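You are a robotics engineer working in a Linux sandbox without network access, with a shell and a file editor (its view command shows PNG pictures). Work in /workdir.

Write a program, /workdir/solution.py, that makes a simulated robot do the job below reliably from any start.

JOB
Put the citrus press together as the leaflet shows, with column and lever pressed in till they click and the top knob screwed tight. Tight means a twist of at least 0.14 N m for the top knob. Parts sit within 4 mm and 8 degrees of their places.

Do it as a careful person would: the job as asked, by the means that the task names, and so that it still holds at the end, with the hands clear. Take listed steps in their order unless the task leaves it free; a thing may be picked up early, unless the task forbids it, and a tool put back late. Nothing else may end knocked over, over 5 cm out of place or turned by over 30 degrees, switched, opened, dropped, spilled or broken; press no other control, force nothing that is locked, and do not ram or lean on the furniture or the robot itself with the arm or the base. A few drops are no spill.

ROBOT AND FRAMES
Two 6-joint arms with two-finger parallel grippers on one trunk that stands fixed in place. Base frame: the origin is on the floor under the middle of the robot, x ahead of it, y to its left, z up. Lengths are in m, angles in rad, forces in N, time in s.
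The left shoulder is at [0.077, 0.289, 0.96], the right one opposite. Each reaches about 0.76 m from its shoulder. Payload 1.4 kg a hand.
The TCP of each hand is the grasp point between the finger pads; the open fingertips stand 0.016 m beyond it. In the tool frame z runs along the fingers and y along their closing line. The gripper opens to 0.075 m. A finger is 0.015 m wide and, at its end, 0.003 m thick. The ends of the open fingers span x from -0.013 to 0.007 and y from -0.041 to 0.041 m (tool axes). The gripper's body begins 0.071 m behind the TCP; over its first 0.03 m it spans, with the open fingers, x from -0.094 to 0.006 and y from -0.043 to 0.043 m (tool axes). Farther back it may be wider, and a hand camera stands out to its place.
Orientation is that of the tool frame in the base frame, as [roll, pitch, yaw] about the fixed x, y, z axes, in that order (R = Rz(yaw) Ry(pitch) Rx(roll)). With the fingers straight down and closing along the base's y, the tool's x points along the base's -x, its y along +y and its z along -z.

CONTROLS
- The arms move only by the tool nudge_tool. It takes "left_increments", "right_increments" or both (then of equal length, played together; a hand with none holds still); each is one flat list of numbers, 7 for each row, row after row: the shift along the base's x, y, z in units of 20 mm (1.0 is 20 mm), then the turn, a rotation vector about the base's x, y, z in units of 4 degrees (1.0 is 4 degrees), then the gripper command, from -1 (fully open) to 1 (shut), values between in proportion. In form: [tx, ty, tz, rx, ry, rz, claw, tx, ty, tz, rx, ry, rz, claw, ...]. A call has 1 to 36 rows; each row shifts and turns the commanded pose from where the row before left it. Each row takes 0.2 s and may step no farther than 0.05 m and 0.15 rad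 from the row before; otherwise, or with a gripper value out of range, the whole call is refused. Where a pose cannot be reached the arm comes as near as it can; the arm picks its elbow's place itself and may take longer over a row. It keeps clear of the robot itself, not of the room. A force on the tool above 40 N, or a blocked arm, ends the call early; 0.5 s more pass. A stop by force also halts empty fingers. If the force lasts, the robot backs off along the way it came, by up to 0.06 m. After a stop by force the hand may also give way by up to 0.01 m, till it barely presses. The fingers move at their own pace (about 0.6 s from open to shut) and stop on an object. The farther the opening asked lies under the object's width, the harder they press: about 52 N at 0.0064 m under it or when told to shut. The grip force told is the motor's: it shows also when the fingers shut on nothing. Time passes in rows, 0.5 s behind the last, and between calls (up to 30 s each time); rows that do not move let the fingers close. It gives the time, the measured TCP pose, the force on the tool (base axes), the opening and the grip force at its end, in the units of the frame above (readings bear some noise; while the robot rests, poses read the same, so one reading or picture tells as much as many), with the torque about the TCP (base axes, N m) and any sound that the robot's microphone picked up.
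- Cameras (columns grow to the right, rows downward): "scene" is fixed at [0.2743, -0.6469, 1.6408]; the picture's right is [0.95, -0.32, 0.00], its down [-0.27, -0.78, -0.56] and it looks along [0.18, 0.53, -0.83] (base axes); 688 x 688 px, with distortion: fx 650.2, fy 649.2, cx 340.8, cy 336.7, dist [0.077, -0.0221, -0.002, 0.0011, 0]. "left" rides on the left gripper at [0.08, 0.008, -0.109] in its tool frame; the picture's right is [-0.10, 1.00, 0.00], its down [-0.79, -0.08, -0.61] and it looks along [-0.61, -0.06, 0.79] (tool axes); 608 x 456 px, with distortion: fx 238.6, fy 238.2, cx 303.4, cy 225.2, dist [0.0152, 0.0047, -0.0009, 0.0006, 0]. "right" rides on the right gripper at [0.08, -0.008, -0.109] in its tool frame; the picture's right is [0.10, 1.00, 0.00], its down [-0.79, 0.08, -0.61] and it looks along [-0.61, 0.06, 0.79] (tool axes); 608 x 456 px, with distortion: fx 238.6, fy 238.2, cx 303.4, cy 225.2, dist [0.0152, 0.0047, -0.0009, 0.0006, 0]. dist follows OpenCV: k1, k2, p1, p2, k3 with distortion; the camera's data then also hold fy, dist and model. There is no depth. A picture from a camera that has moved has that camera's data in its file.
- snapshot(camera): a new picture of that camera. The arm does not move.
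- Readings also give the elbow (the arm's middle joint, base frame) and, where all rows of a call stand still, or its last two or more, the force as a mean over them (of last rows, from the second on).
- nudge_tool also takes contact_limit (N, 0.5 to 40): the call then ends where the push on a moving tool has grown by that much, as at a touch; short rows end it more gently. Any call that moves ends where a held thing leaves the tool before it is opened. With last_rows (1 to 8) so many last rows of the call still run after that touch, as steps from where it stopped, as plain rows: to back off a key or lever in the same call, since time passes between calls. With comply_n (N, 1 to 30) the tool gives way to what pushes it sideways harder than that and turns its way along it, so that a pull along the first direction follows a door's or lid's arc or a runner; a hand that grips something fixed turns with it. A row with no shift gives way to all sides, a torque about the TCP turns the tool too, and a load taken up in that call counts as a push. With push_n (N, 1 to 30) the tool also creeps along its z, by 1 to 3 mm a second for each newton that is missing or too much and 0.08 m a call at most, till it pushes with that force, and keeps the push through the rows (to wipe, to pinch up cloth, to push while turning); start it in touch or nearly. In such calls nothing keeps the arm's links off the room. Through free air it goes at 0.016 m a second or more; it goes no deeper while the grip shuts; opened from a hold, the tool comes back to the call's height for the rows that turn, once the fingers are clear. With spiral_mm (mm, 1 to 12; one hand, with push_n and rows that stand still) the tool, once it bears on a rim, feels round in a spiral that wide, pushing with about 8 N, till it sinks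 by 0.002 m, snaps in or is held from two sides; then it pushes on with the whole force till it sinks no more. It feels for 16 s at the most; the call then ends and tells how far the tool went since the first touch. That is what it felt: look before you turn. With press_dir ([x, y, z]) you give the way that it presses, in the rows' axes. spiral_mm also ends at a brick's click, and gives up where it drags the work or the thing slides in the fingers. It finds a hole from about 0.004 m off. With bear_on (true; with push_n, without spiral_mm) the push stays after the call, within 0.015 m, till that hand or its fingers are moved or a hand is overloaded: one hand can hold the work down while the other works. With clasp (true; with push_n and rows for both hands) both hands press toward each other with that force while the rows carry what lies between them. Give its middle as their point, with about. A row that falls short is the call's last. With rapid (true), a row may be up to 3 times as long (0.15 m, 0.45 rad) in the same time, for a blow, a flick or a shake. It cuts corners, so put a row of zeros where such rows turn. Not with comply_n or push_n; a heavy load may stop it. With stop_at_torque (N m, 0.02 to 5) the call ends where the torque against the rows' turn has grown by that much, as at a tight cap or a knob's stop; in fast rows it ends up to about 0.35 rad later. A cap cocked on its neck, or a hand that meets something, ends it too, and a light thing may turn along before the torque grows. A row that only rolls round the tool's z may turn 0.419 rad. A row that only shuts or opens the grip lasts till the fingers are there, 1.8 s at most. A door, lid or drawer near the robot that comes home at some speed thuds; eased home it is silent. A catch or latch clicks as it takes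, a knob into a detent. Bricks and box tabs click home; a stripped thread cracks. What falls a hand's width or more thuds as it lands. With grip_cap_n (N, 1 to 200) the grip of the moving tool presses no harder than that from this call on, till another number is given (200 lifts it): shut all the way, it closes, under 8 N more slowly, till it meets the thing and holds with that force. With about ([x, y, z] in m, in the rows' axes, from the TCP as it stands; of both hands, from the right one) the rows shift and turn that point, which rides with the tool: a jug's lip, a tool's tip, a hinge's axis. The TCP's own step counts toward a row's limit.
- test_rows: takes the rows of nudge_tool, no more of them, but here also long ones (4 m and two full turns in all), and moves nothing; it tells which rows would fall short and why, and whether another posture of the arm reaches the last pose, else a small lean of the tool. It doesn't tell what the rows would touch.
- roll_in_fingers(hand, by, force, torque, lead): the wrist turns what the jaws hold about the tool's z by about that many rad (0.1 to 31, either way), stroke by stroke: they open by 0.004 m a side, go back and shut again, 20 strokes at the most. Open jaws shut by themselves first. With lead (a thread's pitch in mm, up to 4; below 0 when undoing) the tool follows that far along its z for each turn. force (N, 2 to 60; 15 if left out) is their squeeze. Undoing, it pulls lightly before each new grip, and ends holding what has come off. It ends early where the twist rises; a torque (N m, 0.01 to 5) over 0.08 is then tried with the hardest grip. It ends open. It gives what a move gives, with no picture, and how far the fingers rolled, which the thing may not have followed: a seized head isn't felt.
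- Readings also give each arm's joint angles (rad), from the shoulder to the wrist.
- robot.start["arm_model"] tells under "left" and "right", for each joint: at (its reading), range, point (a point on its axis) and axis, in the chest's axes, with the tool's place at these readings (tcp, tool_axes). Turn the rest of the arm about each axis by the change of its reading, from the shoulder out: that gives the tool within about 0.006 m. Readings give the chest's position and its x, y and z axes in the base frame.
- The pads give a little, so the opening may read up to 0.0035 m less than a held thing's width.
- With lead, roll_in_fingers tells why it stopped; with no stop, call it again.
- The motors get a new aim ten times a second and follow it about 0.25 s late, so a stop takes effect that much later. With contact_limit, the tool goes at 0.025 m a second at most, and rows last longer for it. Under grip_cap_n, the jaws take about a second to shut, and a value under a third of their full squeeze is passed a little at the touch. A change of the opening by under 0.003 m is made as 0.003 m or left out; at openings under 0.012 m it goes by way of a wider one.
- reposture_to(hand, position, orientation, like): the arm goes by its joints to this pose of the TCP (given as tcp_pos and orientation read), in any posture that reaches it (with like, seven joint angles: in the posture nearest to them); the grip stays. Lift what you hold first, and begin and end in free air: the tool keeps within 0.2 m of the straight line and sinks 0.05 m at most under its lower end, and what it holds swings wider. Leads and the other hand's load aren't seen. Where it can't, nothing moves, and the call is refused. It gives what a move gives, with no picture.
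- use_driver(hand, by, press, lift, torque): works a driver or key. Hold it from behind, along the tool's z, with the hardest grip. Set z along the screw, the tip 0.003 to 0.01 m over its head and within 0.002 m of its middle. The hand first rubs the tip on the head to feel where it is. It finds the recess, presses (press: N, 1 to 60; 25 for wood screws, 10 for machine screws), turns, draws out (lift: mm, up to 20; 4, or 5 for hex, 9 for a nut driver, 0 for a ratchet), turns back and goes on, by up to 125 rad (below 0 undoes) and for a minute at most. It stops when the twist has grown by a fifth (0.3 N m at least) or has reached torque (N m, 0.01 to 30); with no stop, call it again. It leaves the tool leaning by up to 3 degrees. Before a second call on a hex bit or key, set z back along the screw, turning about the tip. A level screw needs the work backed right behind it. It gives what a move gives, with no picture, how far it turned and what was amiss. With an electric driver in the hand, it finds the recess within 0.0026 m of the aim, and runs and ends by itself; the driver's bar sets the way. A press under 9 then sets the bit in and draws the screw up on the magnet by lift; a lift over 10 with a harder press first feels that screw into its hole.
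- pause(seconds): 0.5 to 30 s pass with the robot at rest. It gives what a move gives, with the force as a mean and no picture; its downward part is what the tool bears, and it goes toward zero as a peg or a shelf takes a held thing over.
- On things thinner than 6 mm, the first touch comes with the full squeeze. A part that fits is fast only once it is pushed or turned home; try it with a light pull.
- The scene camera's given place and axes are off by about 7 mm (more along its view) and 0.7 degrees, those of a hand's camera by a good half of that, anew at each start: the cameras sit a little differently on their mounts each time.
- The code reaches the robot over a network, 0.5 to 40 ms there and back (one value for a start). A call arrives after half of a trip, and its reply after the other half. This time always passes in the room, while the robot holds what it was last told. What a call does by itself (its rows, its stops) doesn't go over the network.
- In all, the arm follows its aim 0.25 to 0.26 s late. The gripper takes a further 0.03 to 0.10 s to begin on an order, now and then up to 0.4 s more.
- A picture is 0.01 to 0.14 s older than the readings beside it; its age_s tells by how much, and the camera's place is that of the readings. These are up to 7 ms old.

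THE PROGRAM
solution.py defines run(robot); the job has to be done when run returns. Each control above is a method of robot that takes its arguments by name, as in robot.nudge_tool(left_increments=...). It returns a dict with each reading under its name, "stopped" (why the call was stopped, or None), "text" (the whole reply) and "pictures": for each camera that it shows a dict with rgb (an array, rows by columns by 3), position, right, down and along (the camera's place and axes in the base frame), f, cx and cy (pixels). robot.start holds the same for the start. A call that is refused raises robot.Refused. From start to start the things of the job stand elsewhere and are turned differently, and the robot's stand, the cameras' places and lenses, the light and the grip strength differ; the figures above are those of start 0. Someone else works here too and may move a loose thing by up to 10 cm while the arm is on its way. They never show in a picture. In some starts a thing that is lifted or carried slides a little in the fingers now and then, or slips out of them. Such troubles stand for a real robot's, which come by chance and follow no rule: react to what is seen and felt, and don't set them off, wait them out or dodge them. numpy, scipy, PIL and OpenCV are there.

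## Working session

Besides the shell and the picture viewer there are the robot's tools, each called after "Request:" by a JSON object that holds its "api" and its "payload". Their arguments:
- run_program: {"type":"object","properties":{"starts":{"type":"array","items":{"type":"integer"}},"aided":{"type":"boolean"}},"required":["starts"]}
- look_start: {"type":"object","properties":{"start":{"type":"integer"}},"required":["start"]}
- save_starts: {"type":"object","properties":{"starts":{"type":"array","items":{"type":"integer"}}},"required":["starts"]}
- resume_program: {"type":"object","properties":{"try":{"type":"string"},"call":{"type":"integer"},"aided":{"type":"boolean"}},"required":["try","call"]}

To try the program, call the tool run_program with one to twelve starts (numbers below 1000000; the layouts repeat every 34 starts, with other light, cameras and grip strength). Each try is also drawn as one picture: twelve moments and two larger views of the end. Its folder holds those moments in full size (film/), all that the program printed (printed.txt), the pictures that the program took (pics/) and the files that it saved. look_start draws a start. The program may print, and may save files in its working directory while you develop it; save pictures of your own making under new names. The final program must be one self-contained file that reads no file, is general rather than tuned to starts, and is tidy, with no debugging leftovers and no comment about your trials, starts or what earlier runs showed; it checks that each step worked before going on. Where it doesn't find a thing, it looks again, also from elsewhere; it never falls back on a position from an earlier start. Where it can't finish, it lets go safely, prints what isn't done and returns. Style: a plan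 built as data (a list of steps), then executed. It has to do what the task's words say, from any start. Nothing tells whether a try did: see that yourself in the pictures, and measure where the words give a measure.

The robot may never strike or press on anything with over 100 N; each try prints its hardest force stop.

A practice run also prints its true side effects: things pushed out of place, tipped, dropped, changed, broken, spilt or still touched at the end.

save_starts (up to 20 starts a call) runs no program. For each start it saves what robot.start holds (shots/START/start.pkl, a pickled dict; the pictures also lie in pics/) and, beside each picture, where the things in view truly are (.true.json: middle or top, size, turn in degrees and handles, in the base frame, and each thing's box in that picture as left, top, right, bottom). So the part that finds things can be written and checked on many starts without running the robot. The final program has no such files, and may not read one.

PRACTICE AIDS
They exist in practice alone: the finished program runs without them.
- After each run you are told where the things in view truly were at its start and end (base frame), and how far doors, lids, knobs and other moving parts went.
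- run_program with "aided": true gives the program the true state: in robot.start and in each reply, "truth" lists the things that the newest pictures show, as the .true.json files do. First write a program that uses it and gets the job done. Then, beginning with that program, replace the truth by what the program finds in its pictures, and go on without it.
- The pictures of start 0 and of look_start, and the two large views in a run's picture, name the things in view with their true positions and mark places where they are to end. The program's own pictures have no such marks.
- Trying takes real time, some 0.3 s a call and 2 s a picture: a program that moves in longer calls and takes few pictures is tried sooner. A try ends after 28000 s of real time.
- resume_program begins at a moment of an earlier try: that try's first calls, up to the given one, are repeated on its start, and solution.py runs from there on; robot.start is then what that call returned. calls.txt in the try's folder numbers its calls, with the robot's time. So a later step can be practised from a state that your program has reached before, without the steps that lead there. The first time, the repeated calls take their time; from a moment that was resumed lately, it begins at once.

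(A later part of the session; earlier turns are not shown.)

```bash
cd /workdir && cat src/f_belief.py src/g_room.py src/g_ways.py
```

```text
# ---------------------------------------------------------------- what the robot believes

class ArmModel:
    """Where the tool truly is for given joint readings: joint offsets, sag, and offsets of shoulder and tool."""

    OFFSET, SAG, FOOT, TOOL, WANDER = (slice(6 * k, 6 * k + 6) for k in range(5))
    EXPECTED = np.r_[np.zeros(6), 0, 0.001, 0.0006, 0.007, 0.007, 0, np.zeros(18)]
    DOUBT = np.r_[np.array([1, 1.2, 1.2, 3, 2.5, 3]) * DEG, 1e-6, 0.001, 0.001, 0.003, 0.004, 1e-6,
                  np.array([7, 7, 7]) * MM, np.array([0.5, 0.5, 0.5]) * DEG,
                  np.array([1, 1, 1]) * MM, np.array([0.25, 0.25, 0.25]) * DEG,
                  np.array([0.6, 0.6, 0.6]) * MM, np.array([0.16, 0.16, 0.16]) * DEG]

    def __init__(self, hand):
        self.hand, self.errors, self.q = hand, self.EXPECTED.copy(), None
        self.mass = self.load = 0.0

    def ends(self):
        foot = shift(*SHOULDER[self.hand])
        return nudged(foot, self.errors[self.FOOT]) @ inv(foot), nudged(np.eye(4), self.errors[self.TOOL] + self.errors[self.WANDER])

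    def bent(self, q):
        return self.errors[self.OFFSET] + self.errors[self.SAG] * holding_torques(self.hand, q, self.load)

    def tool(self, q):
        foot, tip = self.ends()
        return foot @ forward(self.hand, q + self.bent(q)) @ tip

    def joints(self, tool):
        foot, tip = self.ends()
        q = backward(self.hand, inv(foot) @ tool @ inv(tip))
        return q - self.bent(q - self.errors[self.OFFSET])

    def slopes(self):
        """How the tool's twist depends on the errors, in the present posture."""
        tool, joints = self.tool(self.q), jacobian(self.hand, self.q + self.bent(self.q))
        axes = np.kron(np.eye(2), tool[:3, :3])
        return np.hstack([joints, joints * holding_torques(self.hand, self.q, self.load),
                          lever_arm(tool[:3, 3] - SHOULDER[self.hand]), axes, axes])


class Belief:
    """One Kalman filter over the arms' errors and the poses of cameras and parts, each relative to what carries it."""

    def __init__(self):
        self.arms = {hand: ArmModel(hand) for hand in HANDS}
        self.index = {hand: slice(30 * k, 30 * k + 30) for k, hand in enumerate(HANDS)}
        names = ["left camera", "right camera", "scene camera", *PARTS]
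        self.index.update({name: slice(60 + 6 * k, 66 + 6 * k) for k, name in enumerate(names)})
        self.doubt = np.diag(np.r_[ArmModel.DOUBT, ArmModel.DOUBT, np.ones(6 * len(names))] ** 2)
        self.local, self.carrier = {}, {}

    def put(self, name, local, doubt, carrier=None):
        at = self.index[name]
        self.doubt[at], self.doubt[:, at] = 0, 0
        self.doubt[at, at] = doubt
        self.local[name], self.carrier[name] = local, carrier

    def forget(self, name):
        self.local.pop(name, None)
        self.carrier.pop(name, None)

    def loosen(self, name, doubt):
        """Admit that the thing may have shifted; the doubt is given in the base's axes."""
        axes = np.kron(np.eye(2), self.pose(self.carrier[name])[:3, :3])
        self.doubt[self.index[name], self.index[name]] += axes.T @ doubt @ axes

    def parts(self, carrier="any"):
        return [name for name in self.local if name in PARTS and carrier in ("any", self.carrier[name])]

    def pose(self, name):
        if name is None:
            return np.eye(4)
        if name in HANDS:
            return self.arms[name].tool(self.arms[name].q)
        return self.pose(self.carrier[name]) @ self.local[name]

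    def slopes(self, name, point):
        """How the twist of the thing about the point depends on the filter's state."""
        out = np.zeros((6, len(self.doubt)))
        while name is not None:
            own = (self.arms[name].slopes() if name in HANDS else
                   np.kron(np.eye(2), self.pose(self.carrier[name])[:3, :3]))
            out[:, self.index[name]] = lever_arm(point - self.pose(name)[:3, 3]) @ own
            name = self.carrier.get(name)
        return out

    def between(self, name, other, point=None):
        """Slopes and doubt of the thing's twist as seen from the other."""
        point = self.pose(name)[:3, 3] if point is None else point
        slopes = self.slopes(name, point) - self.slopes(other, point)
        return slopes, slopes @ self.doubt @ slopes.T + spread_of(0.01, 0.002)

    def hand_over(self, name, carrier):
        """From now on the thing rides on the carrier (None: the table)."""
        slopes, _ = self.between(name, carrier)
        change = np.eye(len(self.doubt))
        change[self.index[name]] = np.kron(np.eye(2), self.pose(carrier)[:3, :3].T) @ slopes
        self.doubt = change @ self.doubt @ change.T
        self.local[name], self.carrier[name] = inv(self.pose(carrier)) @ self.pose(name), carrier

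    def moved(self, hand, q):
        arm = self.arms[hand]
        kept = 1.0 if arm.q is None else np.exp(-np.linalg.norm(q - arm.q) / 1.2)
        at = np.arange(len(self.doubt))[self.index[hand]][arm.WANDER]
        self.doubt[at] *= kept
        self.doubt[:, at] *= kept
        self.doubt[at, at] += (1 - kept ** 2) * arm.DOUBT[arm.WANDER] ** 2
        arm.errors[arm.WANDER] *= kept
        arm.q = q

    def learn(self, slopes, doubt, twist, left):
        """Take in that a twist of the given doubt has turned out as told, with so much doubt left."""
        gain = self.doubt @ slopes.T @ np.linalg.inv(doubt)
        self.doubt = self.doubt - gain @ (doubt - left) @ gain.T
        self.doubt = (self.doubt + self.doubt.T) / 2
        step = gain @ twist
        for hand, arm in self.arms.items():
            arm.errors += step[self.index[hand]]
        for name in self.local:
            self.local[name] = nudged(self.local[name], step[self.index[name]])

    def pin(self, name, other, T, noise):
        """Take in that the thing stands at T, in the base frame, to within the noise."""
        slopes, doubt = self.between(name, other)
        gain = doubt @ np.linalg.inv(doubt + noise)
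        self.learn(slopes, doubt, gain @ twist_between(self.pose(name), T), doubt - gain @ doubt)

    def sight(self, view, name, need=0.33):
        """Fit one part in a picture and, if it is there, learn from it."""
        view.pose = self.pose(view.camera + " camera")
        covers = [(PARTS[other].mesh, self.pose(other)) for other in self.parts() if other != name]
        slopes, doubt = self.between(name, view.camera + " camera")
        fit = Fit(view, PARTS[name].mesh, self.pose(name), doubt, covers)
        fit.good = fit.support > need and fit.surprise < 5.5
        if fit.good:
            self.learn(slopes, doubt, fit.twist, fit.left)
        return fit


# ---------------------------------------------------------------- free space

SLAB = np.array([(-0.13, -0.45, 0.838), (0.154, 0.45, 0.896)])
MAST = np.array([(-0.09, -0.04, 0.89), (0.0, 0.04, 1.9)])
WORK_SPACE = np.array([(-0.4, -0.9, TABLE_TOP), (0.95, 0.9, 2.0)])
TALLEST_PART, NEAR_HALF = 0.06, 0.55
NEXT_TABLE = np.array([(0.1, 0.5, 0.0), (1.5, 1.5, 1.02)])
TRUNK = Mesh(*(capped([oblong(*(box[1] - box[0])[:2] / 2 / MM + 6, 0, z / MM, *box.mean(0)[:2] / MM, facets=1)
                       for z in np.linspace(*box[:, 2], 5)]) for box in (SLAB, MAST)))


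def box_distance(box, points):
    return np.linalg.norm(np.maximum(np.maximum(box[0] - points, points - box[1]), 0), axis=-1)


def arm_balls(belief, hand, opening, loaded=True):
    """Coarse balls over a whole arm, and what it holds."""
    arm = belief.arms[hand]
    centres, radii = link_balls(hand, arm.q + arm.bent(arm.q))
    wide = opening / 2
    own = [(-0.003, s * wide, 0.002, 0.017) for s in (-1, 1)] + [(-0.018, s * (wide + 0.004), -0.028, 0.028) for s in (-1, 1)]
    own += [(x, y, -0.072, 0.037) for x in (-0.02, -0.068) for y in (-0.028, 0.028)]
    own += [(0.089, 0, -0.121, 0.022), (0.055, 0, -0.124, 0.014), (0.025, 0, -0.124, 0.014)]
    centres, radii = [centres, carry(belief.pose(hand), np.array(own)[:, :3])], [radii, np.array(own)[:, 3]]
    for name in belief.parts(hand) if loaded else ():
        points = PARTS[name].hull[::6]
        centres.append(carry(belief.pose(name), points))
        radii.append(np.full(len(points), 0.012))
    return np.vstack(centres), np.concatenate(radii)


class Room:
    """Everything that one arm has to keep clear of."""

    def __init__(self, belief, hand, ignore=(), other_arm=None):
        self.arm, self.other_arm = belief.arms[hand], other_arm
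        self.things = [(PARTS[name], belief.pose(name)) for name in belief.parts()
                       if name not in ignore and belief.carrier[name] not in HANDS]
        self.load = [carry(belief.local[name], PARTS[name].hull) for name in belief.parts(hand) if name not in ignore]
        self.space = WORK_SPACE.copy()
        if len(belief.parts()) < len(PARTS):
            self.space[0, 2] += TALLEST_PART
        if "leaflet" not in belief.local:
            self.space[1, 0] = NEAR_HALF

    def to_things(self, points, radii=0.0, horizon=0.05):
        radii = np.broadcast_to(radii, points.shape[:-1])
        out = np.full(radii.shape, horizon)
        for part, T in self.things:
            centre = carry(T, part.mesh.centre)
            near = abs(points[..., 1] - centre[1]) < part.mesh.radius + horizon + radii
            near[near] = abs(points[near] - centre).max(-1) < part.mesh.radius + horizon + radii[near]
            out[near] = np.minimum(out[near], part.solid.distance(carry(inv(T), points[near])) - radii[near])
        return out.min(-1)

    def to_walls(self, points, radii):
        inside = np.minimum(points - self.space[0], self.space[1] - points).min(-1)
        return (np.minimum(inside, box_distance(NEXT_TABLE, points)) - radii).min(-1)

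    def to_robot(self, points, radii):
        out = (np.minimum(box_distance(SLAB, points), box_distance(MAST, points)) - radii).min(-1)
        return out if self.other_arm is None else np.minimum(out, self.to_balls(points, radii, *self.other_arm) - 0.02)

    @staticmethod
    def to_balls(points, radii, centres, sizes):
        squares = ((points ** 2).sum(-1)[..., None] + (centres ** 2).sum(-1)[..., None, :]
                   - 2 * points @ np.swapaxes(centres, -1, -2))
        return ((np.sqrt(np.maximum(squares, 0)) - sizes).min(-1) - radii).min(-1)

    def clearance(self, q, opening, fine=False):
        """The least distance of the arm, and its load, from anything, for joint angles of any batch shape."""
        hand, tool = self.arm.hand, self.arm.tool(q)
        links, sizes = link_balls(hand, q + self.arm.bent(q))
        rough, slack = gripper_balls(round(opening, 3), False)
        points, radii = gripper_balls(round(opening, 3), fine)
        points = np.vstack([points, *self.load])
        radii = np.r_[radii, np.zeros(len(points) - len(radii)), sizes[3:] + 0.006]
        points = np.concatenate([placed(tool, points), links[..., 3:, :]], -2)
        outline = np.concatenate([placed(tool, np.vstack([rough, *(load[::3] for load in self.load)])), links[..., 3:, :]], -2)
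        widths = np.r_[slack, np.zeros(outline.shape[-2] - len(slack) - len(sizes[3:])), sizes[3:]]
        as_read = placed(forward(hand, q), rough[:-23])
        foot = np.broadcast_to(SHOULDER[hand] - 0.035 * UP, links[..., :1, :].shape)
        return np.min([self.to_things(points, radii), self.to_walls(points, radii), self.to_robot(outline, widths),
                       box_distance(SLAB, as_read).min(-1) - 0.004,
                       self.to_balls(placed(tool, rough), slack, np.concatenate([foot, links[..., :6, :]], -2), 0.047)], 0)

    def route(self, start, goal, opening, margin=0.022):
        """Joint postures from start to goal whose straight joins are free; None if there is no way."""
        ends = np.array([start, goal])
        at_ends = np.minimum(self.clearance(ends, opening), margin) - 0.004
        tips = self.arm.tool(ends)[:, :3, 3]
        weights = np.array([0.5, 0.5, 0.35, 0.25, 0.22, 0.12])

        def free(a, b):
            q = np.linspace(a, b, 2 + int(abs(b - a) @ weights / 0.015))
            tip = self.arm.tool(q)[:, :3, 3]
            wanted = np.minimum(margin, (at_ends + 0.25 * np.linalg.norm(tip[:, None] - tips, axis=2)).min(1))
            return bool((self.clearance(q, opening) > wanted).all())

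        def shortened(path):
            short = [0]
            while short[-1] < len(path) - 1:
                short.append(next(k for k in range(len(path) - 1, short[-1], -1)
                                  if k == short[-1] + 1 or free(path[short[-1]], path[k])))
            return [path[k] for k in short]

        if free(start, goal):
            return [start, goal]
        chance = np.random.default_rng(1)
        trees = [[[start]], [[goal]]]
        for attempt in range(700):
            grown, other = trees[attempt % 2], trees[1 - attempt % 2]
            width = min(0.15 + attempt / 250, 1.0)
            lifted = start + chance.uniform() * (goal - start) - np.array([0, 0.8, 0.3, 0, 0, 0]) * width * chance.uniform()
            aim = np.clip(lifted + width * chance.normal(size=6), JOINT_LOW + 0.06, JOINT_HIGH - 0.06)
            stem = min(grown, key=lambda path: abs(aim - path[-1]) @ weights)
            aim = stem[-1] + (aim - stem[-1]) * min(1, chance.choice((0.06, 0.15, 0.4)) / (abs(aim - stem[-1]) @ weights))
            if free(stem[-1], aim):
                grown.append(stem + [aim])
                for twig in sorted(other, key=lambda path: abs(aim - path[-1]) @ weights + 0.03 * len(path))[:2]:
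                    if free(aim, twig[-1]):
                        path = grown[-1] + twig[::-1]
                        return shortened(path[::-1] if attempt % 2 else path)
        return None


# ---------------------------------------------------------------- choosing grasps

PICK_RISE, PICK_GAP, DROP_GAP = 0.06, 0.014, 0.010


def jaw_gap(width, extra):
    return min(FULL_OPEN, width + extra)


def raised(T, height):
    return shift(z=height) @ T


class Access:
    """What it costs one hand to go straight down to a part with each of some grasps, for each of some poses of the part."""

    def __init__(self, room, grasps, widths, poses, rise, extra, spare=0.06):
        self.room, self.grasps, self.widths, self.poses, self.extra = room, grasps, widths, poses, extra
        self.heights = np.linspace(0, rise, 3 + int(rise / 0.04))
        self.tools = poses[None] @ grasps[:, None]
        self.cost = np.full(self.tools.shape[:2], np.inf)
        self.stage = np.zeros(self.cost.shape, int)
        points, radii = gripper_balls(0.03, False)
        able = self.tools[..., 2, 2] < 0.1
        able[able] = (self.tools[able][:, 2, :3] @ points.T + self.tools[able][:, 2, 3:] - radii).min(1) > TABLE_TOP
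        q = self.postures(self.tools[able], self.heights[[0, len(self.heights) // 2, -1]])
        room_left = leeway(q).min(1)
        awkward = 3 * np.maximum(0.35 - room_left, 0) + 0.1 * np.nan_to_num(q[:, 0, 4:] ** 2).sum(1)
        self.cost[able] = np.where(room_left > spare, awkward, np.inf)

    def postures(self, tools, heights):
        return self.room.arm.joints(tools[:, None] + heights[:, None, None] * np.outer(np.eye(4)[2], np.eye(4)[3]))

    def firm_up(self, rows, columns):
        """Take these entries one stage further: a rough look at the lowest pose first, then a close one along the way."""
        stages = np.where(np.isfinite(self.cost[rows, columns]), self.stage[rows, columns], 2)
        stages[(stages == 1) & (np.cumsum(stages == 1) > 40)] = 2
        for width, fine in itertools.product(np.unique(self.widths[rows]), (0, 1)):
            chosen = (self.widths[rows] == width) & (stages == fine)
            at = rows[chosen], columns[chosen]
            if chosen.any():
                q = self.postures(self.tools[at], self.heights if fine else self.heights[:1])
                clear = self.room.clearance(q, jaw_gap(width, self.extra), bool(fine)).min(1)
                price = 2 * np.maximum(1 - clear / 0.014, 0) ** 2 if fine else 0
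                self.cost[at] += np.where(clear > 0.002, price, np.inf)
                self.stage[at] += 1


def cheapest_grasps(price, accesses, count=1):
    """The grasps with the least total cost over the accesses, fully checked, as rows and their totals."""
    for _ in range(80):
        total = price + sum(access.cost.min(1) for access in accesses)
        rows = np.argsort(total)[:400]
        rows = rows[np.isfinite(total[rows])]
        checked = np.ones(len(rows), bool)
        for access in accesses:
            checked &= access.stage[rows, access.cost[rows].argmin(1)] == 2
        if checked[:count].all():
            break
        for access in accesses:
            access.firm_up(rows, access.cost[rows].argmin(1))
    return rows[checked][:count], total[rows[checked][:count]]


@dataclass
class Leg:
    """One carry. The grasp is the tool's pose in the part's frame turned by `variant`, and so is the goal."""
    hand: str
    grasp: np.ndarray
    width: float
    variant: np.ndarray
    goal: np.ndarray
    cost: float
    final: bool


class Ways:
    """The ways to get one part to its seat: at once, or by way of a free spot on the table."""

    def __init__(self, belief, name, seat, rise, area, held=None):
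        self.part, self.seat, self.area = PARTS[name], seat, area
        self.rooms = {hand: Room(belief, hand, [name]) for hand in HANDS}
        self.rise, self.held, self.lies = rise, held, belief.pose(name)
        grasps, self.price, widths = self.part.grasps
        self.sinks = {hand: Access(room, grasps, widths, seat @ self.part.alike, rise, DROP_GAP) for hand, room in self.rooms.items()}
        self.sources = {hand: Access(room, grasps, widths, self.lies @ self.part.alike, PICK_RISE, PICK_GAP)
                        for hand, room in self.rooms.items() if not held}
        self.in_hand = held and inv(belief.local[name] @ held.variant)

    def best(self):
        direct = self.direct()
        if direct and direct.cost < 4:
            return direct
        legs = [leg for leg in (direct, self.by_table()) if leg]
        return min(legs, key=lambda leg: leg.cost, default=None)

    def leg(self, hand, row, goal, cost, final):
        if self.held:
            return Leg(hand, self.in_hand, self.held.width, self.held.variant, goal, cost, final)
        source = self.sources[hand]
        return Leg(hand, source.grasps[row], source.widths[row], self.part.alike[source.cost[row].argmin()], goal, cost, final)

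    def held_access(self, poses, rise, spare):
        return Access(self.rooms[self.held.hand], self.in_hand[None], np.array([self.held.width]), poses, rise, DROP_GAP, spare)

    def direct(self):
        legs = []
        for hand in [self.held.hand] if self.held else HANDS:
            sink = self.held_access(self.seat @ self.part.alike, self.rise, 0.02) if self.held else self.sinks[hand]
            found = cheapest_grasps(np.zeros(1), [sink]) if self.held else cheapest_grasps(self.price, [self.sources[hand], sink])
            legs += [self.leg(hand, row, sink.poses[sink.cost[row].argmin()], cost, True) for row, cost in zip(*found)]
        return min(legs, key=lambda leg: leg.cost, default=None)

    def spots(self, count=260):
        """Poses in which the part can rest clear of all else, each in several like variants, and a cost for each."""
        chance = np.random.default_rng(2)
        low, high = self.area.min(0), self.area.max(0)
        rest = self.part.rests[0]
        outline = carry(rest, self.part.hull[::3])
        middle = shift(*-carry(rest, self.part.balance)[:2])
        spots, costs = [], []
        for _ in range(12 * count):
            spot = shift(*chance.uniform(low, high), TABLE_TOP) @ rot_z(chance.uniform(-np.pi, np.pi)) @ middle
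            points = carry(spot, outline)
            if all(cv2.pointPolygonTest(self.area, tuple(p), False) > 0 for p in points[::5, :2]):
                free = self.rooms["left"].to_things(points)
                if free > 0.02:
                    spots.append(spot @ rest)
                    costs.append(25 * (0.05 - free))
            if len(spots) == count:
                break
        variants = self.part.alike[::max(1, self.part.turns // (4 if abs(rest[2, 2]) < 0.9 else 12))]
        return np.reshape(spots, (-1, 1, 4, 4)) @ variants, np.array(costs)

    def by_table(self):
        spots, crowding = self.spots()
        if not len(spots):
            return None
        poses = spots.reshape(-1, 4, 4)

        def onward(hand, end, rise, extra):
            rows, price = cheapest_grasps(self.price, [end], 120)
            return hand, rows, price, Access(self.rooms[hand], end.grasps[rows], end.widths[rows], poses, rise, extra)

        firsts = ([(self.held.hand, [0], np.zeros(1), self.held_access(poses, 0.04, 0.06))] if self.held else
                  [onward(hand, self.sources[hand], 0.04, DROP_GAP) for hand in HANDS])
        seconds = [onward(hand, self.sinks[hand], PICK_RISE, PICK_GAP) for hand in HANDS]
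        sides = [[option for option in side if len(option[1])] for side in (firsts, seconds)]
        if not all(sides):
            return None
        for _ in range(60):
            tables = [np.vstack([price[:, None] + access.cost for _, _, price, access in side]) for side in sides]
            tables = [table.reshape(len(table), len(spots), -1) for table in tables]
            total = crowding + sum(table.min((0, 2)) for table in tables)
            ranked = np.argsort(total)[:60]
            ranked = ranked[np.isfinite(total[ranked])]
            if not len(ranked):
                return None
            sure, chosen = True, []
            for side, table in zip(sides, tables):
                lines, variant = np.divmod(table[:, ranked].transpose(1, 0, 2).reshape(len(ranked), -1).argmin(1), spots.shape[1])
                columns = ranked * spots.shape[1] + variant
                for hand, rows, _, access in side:
                    mine = (lines >= 0) & (lines < len(rows))
                    if mine[0]:
                        sure &= access.stage[lines[0], columns[0]] == 2
                        chosen.append((hand, rows[lines[0]], poses[columns[0]]))
                    access.firm_up(lines[mine], columns[mine])
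                    lines = lines - len(rows)
            if sure:
                return self.leg(*chosen[0], total[ranked[0]] + 1, False)
        return None


@dataclass
class Sweep:
    """A grasp of an upright round part, and the headings between which the hand can swing it."""
    hand: str
    grasp: np.ndarray
    width: float
    first: float
    last: float

    def tool(self, place, angle):
        return pose(place) @ rot_z(angle) @ self.grasp


def widest_sweep(belief, name):
    """The best way to turn a part clockwise about its upright, stroke by stroke; None if there is none."""
    pace, options = 7.5 * DEG, []
    headings = np.array([pose(belief.pose(name)[:3, 3]) @ rot_z(k * pace) for k in range(48)])
    for hand in HANDS:
        room = Room(belief, hand, [name])
        for grasp, price, width in zip(*PARTS[name].grasps):
            q = room.arm.joints(headings @ grasp)
            able = (leeway(q) > 0.13) & (abs(q[:, 4]) < 1.15) & (grasp[2, 2] < -0.1)
            if price < 1.5 and able.sum() > 2:
                able[able] = room.clearance(q[able], jaw_gap(width, PICK_GAP)) > 0.006
                runs = ndimage.label(np.r_[able, able])[0]
                run = np.flatnonzero(runs == np.bincount(runs[runs > 0], minlength=2).argmax())[:40]
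                if able.sum() > 2 and len(run) > 2:
                    options.append((np.log(len(run)) - 0.5 * price, Sweep(hand, grasp, width, run[-1] * pace, run[0] * pace)))
    return max(options, key=lambda option: option[0], default=(0, None))[1]
```

```bash
cd /workdir && cat src/h_rig.py src/i_finder.py
```

```text
# ---------------------------------------------------------------- moving and looking

PARKED = {"left": np.array([0.35, -0.45, 1.9, 1.4, 0, 0]), "right": np.array([-0.35, -0.45, 1.9, 1.4, 0, 0])}


class Snag(Exception):
    """Something did not go as meant; the step that meets it tries anew."""


def other_hand(hand):
    return HANDS[1 - HANDS.index(hand)]


def eased(count):
    run = np.arange(1, count + 1) / count
    return run * run * (3 - 2 * run)


class Rig:
    """The robot with its belief: moves in the true base frame, and takes pictures into the belief."""

    DRAG = np.array([2.5, 5.0, 2.0, 4.0, 4.5, 3.5]) * 1e-3
    STIFFNESS = np.array([80.0, 80.0, 70.0, 14.0, 12.0, 12.0])

    def __init__(self, robot):
        self.robot, self.belief, self.reply = robot, Belief(), robot.start
        self.aim = {hand: self.reading(hand) for hand in HANDS}
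        self.asked = {hand: FULL_OPEN for hand in HANDS}
        self.bias = {hand: np.zeros(6) for hand in HANDS}
        self.way = {hand: np.zeros(6) for hand in HANDS}
        self.adrift = {hand: False for hand in HANDS}
        self.clicks = 0
        self.note(robot.start)
        self.wanted = {hand: self.joints(hand) for hand in HANDS}
        for camera in ("scene", *HANDS):
            self.mount(View(camera, robot.start["pictures"][camera]))

    def mount(self, view):
        """Start a camera's pose off; a hand's camera is set right by the fingers that it sees."""
        name, hand = view.camera + " camera", view.camera if view.camera in HANDS else None
        local = nominal_mount(hand) if hand else view.told
        axes = np.kron(np.eye(2), local[:3, :3])
        doubt = spread_of((3, 3, 5.5), 0.35) if hand else spread_of((6, 6, 11), 0.6)
        self.belief.put(name, local, axes @ doubt @ axes.T, hand)
        if hand:
            view.pose, tool = self.belief.pose(name), self.tool(hand)
            fingers, body = gripper_meshes(hand, round(self.opening(hand) / MM))
            slopes, doubt = self.belief.between(hand, name)
            fit = Fit(view, fingers, tool, doubt, [(body, tool)])
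            if fit.support > 0.4:
                self.belief.learn(slopes, doubt, fit.twist, fit.left)

    def reading(self, hand):
        return pose(self.reply[hand + "_tcp_pos"], Rotation.from_euler("xyz", self.reply[hand + "_orientation"]).as_matrix())

    def note(self, reply):
        self.reply = reply
        self.clicks += any(word in str(reply.get("heard")) for word in ("snap", "click"))
        for hand in HANDS:
            swing, lift, _, elbow, pitch, yaw, roll = reply[hand + "_joint angles"]
            side = 1 if hand == "right" else -1
            q = np.array([side * swing, lift, elbow, pitch, side * (np.pi / 2 - yaw), side * roll])
            q += np.linalg.lstsq(jacobian(hand, q), twist_between(forward(hand, q), self.reading(hand)), rcond=0.02)[0]
            self.belief.moved(hand, q)

    def tool(self, hand):
        return self.belief.pose(hand)

    def joints(self, hand):
        return self.belief.arms[hand].q

    def opening(self, hand):
        return self.reply[hand + "_opening"]

    def twisting(self, hand):
        """The torque on the tool about the upright."""
        return self.reply[hand + "_moment"][2]

    def room(self, hand, ignore=(), alone=False):
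        other = other_hand(hand)
        return Room(self.belief, hand, ignore, None if alone else arm_balls(self.belief, other, self.opening(other)))

    def play(self, hand, aims, **options):
        """Send the commanded poses as rows; returns why they ended early, or None."""
        rows, last = [], self.aim[hand]
        for aim in aims:
            step = twist_between(last, aim)
            count = 1 + int(max(np.linalg.norm(step[:3]) / 0.048, np.linalg.norm(step[3:]) / 0.145))
            rows += [[*step[:3] / count / 0.02, *step[3:] / count / (4 * DEG), 1 - 2 * self.asked[hand] / FULL_OPEN]] * count
            last = aim
        for first in range(0, len(rows), 36):
            flat = [float(x) for row in rows[first:first + 36] for x in row]
            self.note(self.robot.nudge_tool(**{hand + "_increments": flat}, **options))
            ended = self.reply["stopped"] or next((str(value) for key, value in self.reply.items() if "out of reach" in key), None)
            if ended:
                self.anchor(hand)
                return ended
        self.aim[hand] = last
        return None

    def anchor(self, hand):
        """Rows count from the commanded pose, which an early end leaves unknown: name it anew, right where the arm is."""
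        arm = self.belief.arms[hand]
        arm.load, self.way[hand], self.bias[hand], self.wanted[hand] = arm.mass, np.zeros(6), np.zeros(6), arm.q
        aim = self.aim_for(hand, arm.q)
        try:
            self.note(self.robot.reposture_to(hand=hand, position=aim[:3, 3].tolist(), like=list(self.reply[hand + "_joint angles"]),
                                              orientation=Rotation.from_matrix(aim[:3, :3]).as_euler("xyz").tolist()))
            self.adrift[hand] = bool(self.reply["stopped"])
        except self.robot.Refused:
            self.adrift[hand] = True
        self.aim[hand] = self.reading(hand) if self.adrift[hand] else aim

    def aim_for(self, hand, q):
        """The pose to command for a posture: ahead of each joint's friction and of the load's sag."""
        weight = holding_torques(hand, q, self.belief.arms[hand].load) - holding_torques(hand, q, 0.0)
        ahead = self.way[hand] * self.DRAG + self.bias[hand] - weight / self.STIFFNESS
        return forward(hand, np.clip(q + ahead, JOINT_LOW - [0, 0, 0.12, 0, 0, 0], JOINT_HIGH))

    def follow(self, hand, postures, **options):
        """Go through joint postures; returns why that ended early, or None."""
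        if leeway(np.array(postures)).min() < -0.12:
            raise Snag("out of reach")
        aims, last = [], self.joints(hand)
        for q in postures:
            self.way[hand] = np.clip(self.way[hand] + (q - last) / 0.002, -1, 1)
            aims.append(self.aim_for(hand, q))
            self.wanted[hand] = last = q
        return self.play(hand, aims, **options)

    def travel(self, hand, goal, ignore=()):
        """Go to a joint posture by a free way."""
        if self.adrift[hand]:
            self.anchor(hand)
        path = self.room(hand, ignore).route(self.joints(hand), goal, self.opening(hand))
        if path is None:
            raise Snag("no free way")
        postures = []
        for a, b in zip(path, path[1:]):
            tools = forward(hand, np.linspace(a, b, 9))
            length, turn = np.sum([gap(A, B) for A, B in zip(tools, tools[1:])], 0)
            count = 2 + int(max(length / 0.03, turn / 0.095, abs(b - a).max() / 0.12))
            postures += [a + (b - a) * u for u in eased(count)] + [b]
        ended = self.follow(hand, postures)
        if ended:
            raise Snag(ended)

    def park(self, hand):
        if abs(self.joints(hand) - PARKED[hand]).max() > 0.1:
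            self.travel(hand, PARKED[hand])

    def slide(self, hand, goal, step=0.012, **options):
        """Go to a tool pose in a straight line; returns why it ended early, or None."""
        arm = self.belief.arms[hand]
        start, arm.load = self.tool(hand), arm.mass
        twist = twist_between(start, goal)
        count = 1 + int(max(np.linalg.norm(twist[:3]) / step, np.linalg.norm(twist[3:]) / 0.06))
        tools = np.array([nudged(start, twist * u) for u in eased(count)])
        return self.follow(hand, arm.joints(tools), **options)

    def settle(self, hand, goal, sideways=0.001, upward=0.0018, point=(0, 0, 0), tries=5):
        """Correct in free air till a point of the tool frame is where the goal puts it; tells whether it got there."""
        wanted = self.belief.arms[hand].joints(goal)
        for attempt in range(tries + 1):
            miss = carry(goal, point) - carry(self.tool(hand), point)
            if np.linalg.norm(miss[:2]) < sideways and abs(miss[2]) < upward and gap(self.tool(hand), goal)[1] < 0.8 * DEG:
                return True
            if attempt < tries:
                self.bias[hand] = np.clip(self.bias[hand] + 0.5 * (self.wanted[hand] - self.joints(hand)), -0.04, 0.04)
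                self.follow(hand, [wanted])
        return False

    def trim(self, hand, miss):
        """Aim ahead by part of a miss that is given as a shift of the tool."""
        change = np.linalg.lstsq(jacobian(hand, self.joints(hand)), np.r_[0.6 * miss, 0, 0, 0], rcond=0.02)[0]
        self.bias[hand] = np.clip(self.bias[hand] + change, -0.04, 0.04)

    def strain(self, hand, q):
        """How far the most strained joint gives for each newton that the tool presses down with."""
        return (abs(holding_torques(hand, q, 1 / 9.81) - holding_torques(hand, q, 0.0)) / self.STIFFNESS).max(-1)

    def press(self, hand, goal, force, stir=0.0, rows=2):
        """Stay at the goal and bear down by straining the joints, while circling in ever wider and then narrower rounds."""
        arm, run = self.belief.arms[hand], np.arange(1, rows + 1)
        radii = stir * abs(np.sin(np.pi * run / rows)) ** 0.7
        tools = np.array([shift(r * np.cos(k), r * np.sin(k)) @ goal for k, r in zip(run, radii)])
        arm.load = arm.mass - force / 9.81
        return self.follow(hand, arm.joints(tools))

    def jaws(self, hand, opening, force=None):
        self.asked[hand] = opening
        self.play(hand, [self.aim[hand]], **({"grip_cap_n": force} if force else {}))

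    def picture(self, camera):
        view = View(camera, self.robot.snapshot(camera=camera)["pictures"][camera])
        view.posture = self.joints(camera) if camera in HANDS else None
        self.mask(view)
        return view

    def mask(self, view):
        view.pose = self.belief.pose(view.camera + " camera")
        pieces, centres, radii = [(TRUNK, np.eye(4))] if view.camera == "scene" else [], [], []
        for hand, arm in self.belief.arms.items():
            pieces += [(mesh, self.tool(hand)) for mesh in gripper_meshes(hand, round(self.opening(hand) / MM))]
            links, sizes = link_balls(hand, arm.q + arm.bent(arm.q))
            centres += list(links)
            radii += list(sizes * 1.1)
            if hand != view.camera:
                centres += list(carry(self.tool(hand), [(x, 0, -0.123) for x in np.linspace(0.089, 0, 9)]))
                radii += [0.021] + [0.011] * 8
        view.block(pieces, (centres, radii))

    def study(self, view, first=(), only=None):
        """Learn from each part that the picture should show, the surest first; returns the fits by name."""
        belief, camera, worth = self.belief, view.camera + " camera", {}
        for name in belief.parts() if only is None else only:
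            points = carry(belief.pose(name), PARTS[name].hull)
            size = view.shows(points).sum() * (view.focal[0] * 0.008 / max(view.depth(points.mean(0)), 0.05)) ** 2
            if size > 500 or (name in first and size > 0):
                worth[name] = size / (np.trace(belief.between(name, camera)[1][:3, :3]) + 0.002 ** 2)
        return {name: belief.sight(view, name) for name in sorted(worth, key=worth.get, reverse=True)}

    def look(self, camera, first=()):
        return self.study(self.picture(camera), first)

    def viewpoints(self, hand, target, distances):
        """Free postures from which the hand's camera sees the target, with the unit rays from the target to the camera."""
        room, mount = self.room(hand), self.belief.local[hand + " camera"]
        ahead = np.arctan2(*(target - SHOULDER[hand])[1::-1])
        turn, tilt, distance, aside = np.array(list(itertools.product(
            np.arange(-100, 101, 12.5) * DEG, np.arange(-10, 91, 10) * DEG, distances, (-0.5, 0, 0.5)))).T
        tools = np.tile(np.eye(4), (len(turn), 1, 1))
        tools[:, :3, :3] = aimed(ahead + turn, tilt)
        local = carry(mount, unit(np.c_[aside, 0 * aside - 0.42, 0 * aside + 1]) * distance[:, None])
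        tools[:, :3, 3] = target - np.einsum("nij,nj->ni", tools[:, :3, :3], local)
        q = room.arm.joints(tools)
        able = leeway(q) > 0.1
        able[able] = room.clearance(q[able], self.opening(hand)) > 0.028
        rays = placed(tools[able], mount[None, :3, 3])[:, 0] - target
        return q[able], rays, abs(aside[able])


# ---------------------------------------------------------------- finding things

SURVEY = {"left": [(0.34, 0.27), (0.58, 0.22), (0.58, -0.05), (0.34, 0.0)],
          "right": [(0.34, -0.22), (0.58, -0.25), (0.58, -0.52), (0.34, -0.5)]}
COLUMN_BODY = 0.204
SEARCHED = np.array([(0.1, -0.8), (0.95, 0.46)])


class Volume:
    """The colours that some pictures show at each point of a grid over the table, leaving out the things that are known."""

    def __init__(self, views, known, cell, height):
        self.cell, self.border = cell, 30
        self.low = np.r_[SEARCHED[0] - self.border * cell, TABLE_TOP + cell / 2]
        self.shape = np.r_[np.ceil(np.ptp(SEARCHED, axis=0) / cell) + 2 * self.border, np.ceil(height / cell)].astype(int)
        cells = np.indices(self.shape).reshape(3, -1).T
        self.inner = np.flatnonzero(((cells[:, :2] >= self.border) & (cells[:, :2] < self.shape[:2] - self.border)).all(1))
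        self.points = self.low + cells * cell
        points, total = self.points[self.inner], np.zeros((len(cells), 6), np.float32)
        weights, least = np.zeros(len(cells)), np.ones(len(cells))
        for view in views:
            shown = np.flatnonzero(view.shows(points))
            u, v = view.cells(view.project(points[shown]))
            clear = view.clear_of(known)[v, u]
            at, tints = self.inner[shown[clear]], view.tints[v[clear], u[clear]]
            weight = np.minimum(view.focal[0] * MM / view.depth(self.points[at]), 0.9) ** 2
            total[at] += weight[:, None] * tints
            weights[at] += weight
            least[at] = np.minimum(least[at], tints[:, NOT_WOOD])
        self.tints = total / (weights[:, None] + 0.015)
        self.filled = (self.tints[:, NOT_WOOD] + np.where(weights > 0, least, 0.5)) / 2

    def offsets(self, points):
        cells = np.round(points / self.cell - (0, 0, 0.5)).astype(int)
        return np.clip(cells, (-self.border, -self.border, 0), (self.border, self.border, self.shape[2] - 1)) @ (
            self.shape[1] * self.shape[2], self.shape[2], 1)

    def candidates(self, part, rests, count):
        """The poses at which the part's colours are there and the space around it is empty, best first, with their scores."""
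        chance, found, half = np.random.default_rng(0), [], self.shape[2] * self.cell / 2
        feet = self.inner[::self.shape[2]]
        tinted = ndimage.maximum_filter(self.tints[:, part.tint].reshape(self.shape).max(2), 7)
        feet = feet[tinted.ravel()[feet // self.shape[2]] > 0.35]
        for rest in rests if len(feet) else ():
            rest = shift(*-carry(rest, part.mesh.centre)[:2]) @ rest
            inside, outside = (chance.permutation(points[abs(carry(rest, points)[:, 2] - half) < half + slack])[:140]
                               for points, slack in ((part.hull, 0.002), (part.halo, 0)))
            turns = part.turns if abs(rest[2, 2]) > 0.99 else 1
            for yaw in np.arange(*part.headings / turns - (0, 0.01), np.clip(0.011 / part.mesh.radius, 0.08, 0.4)):
                T = rot_z(yaw) @ rest
                there = feet[:, None] + self.offsets(carry(T, inside))
                likely = feet[self.tints[there[:, :16], part.tints(inside[:16])].mean(1) > 0.3]
                score = (self.tints[likely[:, None] + self.offsets(carry(T, inside)), part.tints(inside)].mean(1)
                         - self.filled[likely[:, None] + self.offsets(carry(T, outside))].mean(1))
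                found += [(score[k], shift(*self.points[likely[k], :2], TABLE_TOP) @ T) for k in np.argsort(-score)[:300]]
        chosen = []
        for score, T in sorted(found, key=lambda one: -one[0]):
            if len(chosen) == count or score < 0.05:
                break
            if all(np.linalg.norm(carry(T, part.mesh.centre) - carry(kept, part.mesh.centre)) > max(0.025, 0.3 * part.mesh.radius)
                   or (abs(part.alike @ inv(kept)[None] @ T - np.eye(4))[:, :3, :3].max((1, 2)).min() > 0.7) for _, kept in chosen):
                chosen.append((score, T))
        return chosen


def resting_doubt(name, place, turn):
    """The doubt of a thing that lies on the table; the lever rocks on its thick end."""
    return spread_of((place, place, 1.0), (2, 2, turn)) if name == "lever" else spread_of((place, place, 0.15), (0.1, 0.1, turn))


def level(fit):
    return nudged(fit.expected, fit.twist * (1, 1, 0, 0, 0, 1))


class Finder:
    def __init__(self, rig):
        self.rig, self.belief, self.eyes, self.ratings = rig, rig.belief, [], {}

    def look_over(self, hand, spot, distances):
        """A picture of a spot on the table from well above it, and from elsewhere than before; None if there is no such place."""
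        rig, target = self.rig, np.r_[spot[:2], TABLE_TOP + 0.02]
        rig.park(other_hand(hand))
        q, rays, aside = rig.viewpoints(hand, target, distances)
        new = np.min([np.linalg.norm(target + rays - eye, axis=1) for eye in self.eyes] + [np.full(len(q), 0.12)], 0)
        score = 2 * np.minimum(unit(rays)[:, 2], 0.9) + 8 * new - 0.5 * aside - 0.15 * np.linalg.norm(q - rig.joints(hand), axis=1)
        for k in np.argsort(-score)[:3]:
            try:
                rig.travel(hand, q[k])
            except Snag:
                continue
            self.eyes.append(target + rays[k])
            return rig.picture(hand)
        return None

    def revisit(self, views):
        """Go through earlier pictures, with the belief's arm put back to where each was taken."""
        for view in views:
            now = self.rig.joints(view.camera) if view.camera in HANDS else None
            if now is not None:
                self.belief.moved(view.camera, view.posture)
            view.pose = self.belief.pose(view.camera + " camera")
            yield view
            view.pose = self.belief.pose(view.camera + " camera")
            if now is not None:
                self.belief.moved(view.camera, now)

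    def known(self):
        return [(PARTS[name].mesh, self.belief.pose(name)) for name in self.belief.parts()]

    def checked(self, part, T, views):
        """A candidate laid onto the edges of the pictures that show it best: how well it fits (1 as usual), and its better pose."""
        def size(view):
            points = carry(T, part.hull)
            return view.shows(points).mean() ** 2 * min(view.focal[0] * MM / max(view.depth(points.mean(0)), 0.05), 1.0)

        supports, phases, place = [], part.phases, max(4, 0.1 * part.mesh.radius / MM)
        for view in sorted(views, key=size, reverse=True)[:4]:
            doubt = resting_doubt(part.name, place, 6) + spread_of(1.5, 0.3)
            fit = max((Fit(view, part.mesh, T @ phase, doubt, self.known()) for phase in phases), key=lambda fit: fit.support)
            if fit.seen > 25:
                supports.append(fit.support / part.crisp)
                if supports[-1] > 0.6:
                    T, phases = level(fit), phases[:1]
            if len(supports) == 2 and max(supports) < 0.5:
                break
        return (np.mean(sorted(supports)[-3:]) if len(supports) > 1 else 0.0), T

    def overlaps(self, part, T):
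        points = carry(T, part.hull)
        return any((PARTS[name].solid.distance(carry(inv(self.belief.pose(name)), points)) < 0).mean() > 0.04
                   or (part.solid.distance(carry(inv(T) @ self.belief.pose(name), PARTS[name].hull)) < 0).mean() > 0.04
                   for name in self.belief.parts())

    def find(self, names, views, cell=0.005, height=0.065):
        """Take those of the named things into the belief that the pictures show, the clearest first."""
        found = []
        while True:
            volume, before = Volume(list(self.revisit(views)), self.known(), cell, height), len(found)
            options = [(*self.checked(PARTS[name], T, views), name) for name in names if name not in found
                       for _, T in volume.candidates(PARTS[name], PARTS[name].rests, 3 + len(names) // 3 if not found else 8)]
            for rating, T, name in sorted(options, key=lambda option: -option[0]):
                if rating > (0.85 if len(names) - before > 3 and not before else 0.7) and name not in found and not self.overlaps(PARTS[name], T):
                    self.belief.put(name, T, resting_doubt(name, 5, 4))
                    found.append(name)
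                    self.ratings[name] = rating, before
            if len(found) in (before, len(names)):
                break
        for view in self.revisit(views):
            self.rig.study(view, only=found)
        if "column" in found:
            self.turn_stud_right(views)

    def turn_stud_right(self, views):
        """The column's ends look much alike; the stud's is the one where the middle reaches beyond the flanks."""
        T, votes, weights = self.belief.pose("column"), np.zeros(2), np.zeros(2)
        for view, end in itertools.product(list(self.revisit(views)), (0, 1)):
            axis = carry(T, np.outer(end * COLUMN_BODY + (2 * end - 1) * np.arange(-8, 23) * MM, UP))
            aside = 0.008 * unit(np.cross(T[:3, 2], axis[8] - view.pose[:3, 3]))
            lines = np.array([axis, axis + aside, axis - aside])
            if view.shows(lines).all():
                middle, *flanks = (view.tints[v, u, NOT_WOOD].sum() for u, v in map(view.cells, view.project(lines)))
                weight = (np.linalg.norm(np.diff(view.project(lines[1:, 8]), axis=0)) * np.linalg.norm(
                    np.diff(view.project(axis[[0, -1]]), axis=0))) ** 2
                votes[end] += weight * (middle - np.mean(flanks))
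                weights[end] += weight
        beyond = (votes + 3e3 * 3.5) / (weights + 3e3)
        self.beyond = beyond
        if beyond[0] > beyond[1]:
            self.belief.put("column", T @ shift(z=COLUMN_BODY) @ rot_x(np.pi), resting_doubt("column", 5, 1))
            for view in self.revisit(views):
                self.rig.study(view, only=["column"])

    def find_base(self, views):
        """The base is found in one picture alone; by it the cameras of all the others are set right."""
        part, options = PARTS["base"], []
        for view in self.revisit(views):
            for score, T in Volume([view], [], 0.008, 0.05).candidates(part, part.rests, 2):
                fit = Fit(view, part.mesh, T, spread_of((10, 10, 6), (2, 2, 10)))
                options.append((fit.support * min(fit.seen, 150), fit.support, level(fit), view))
        _, support, T, first = max(options, key=lambda option: option[0], default=(0, 0, None, None))
        if support > 0.55:
            self.belief.put("base", T, resting_doubt("base", 30, 6))
            for view in self.revisit([first] + [view for view in views if view is not first]):
                self.belief.sight(view, "base", 0.5)
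```

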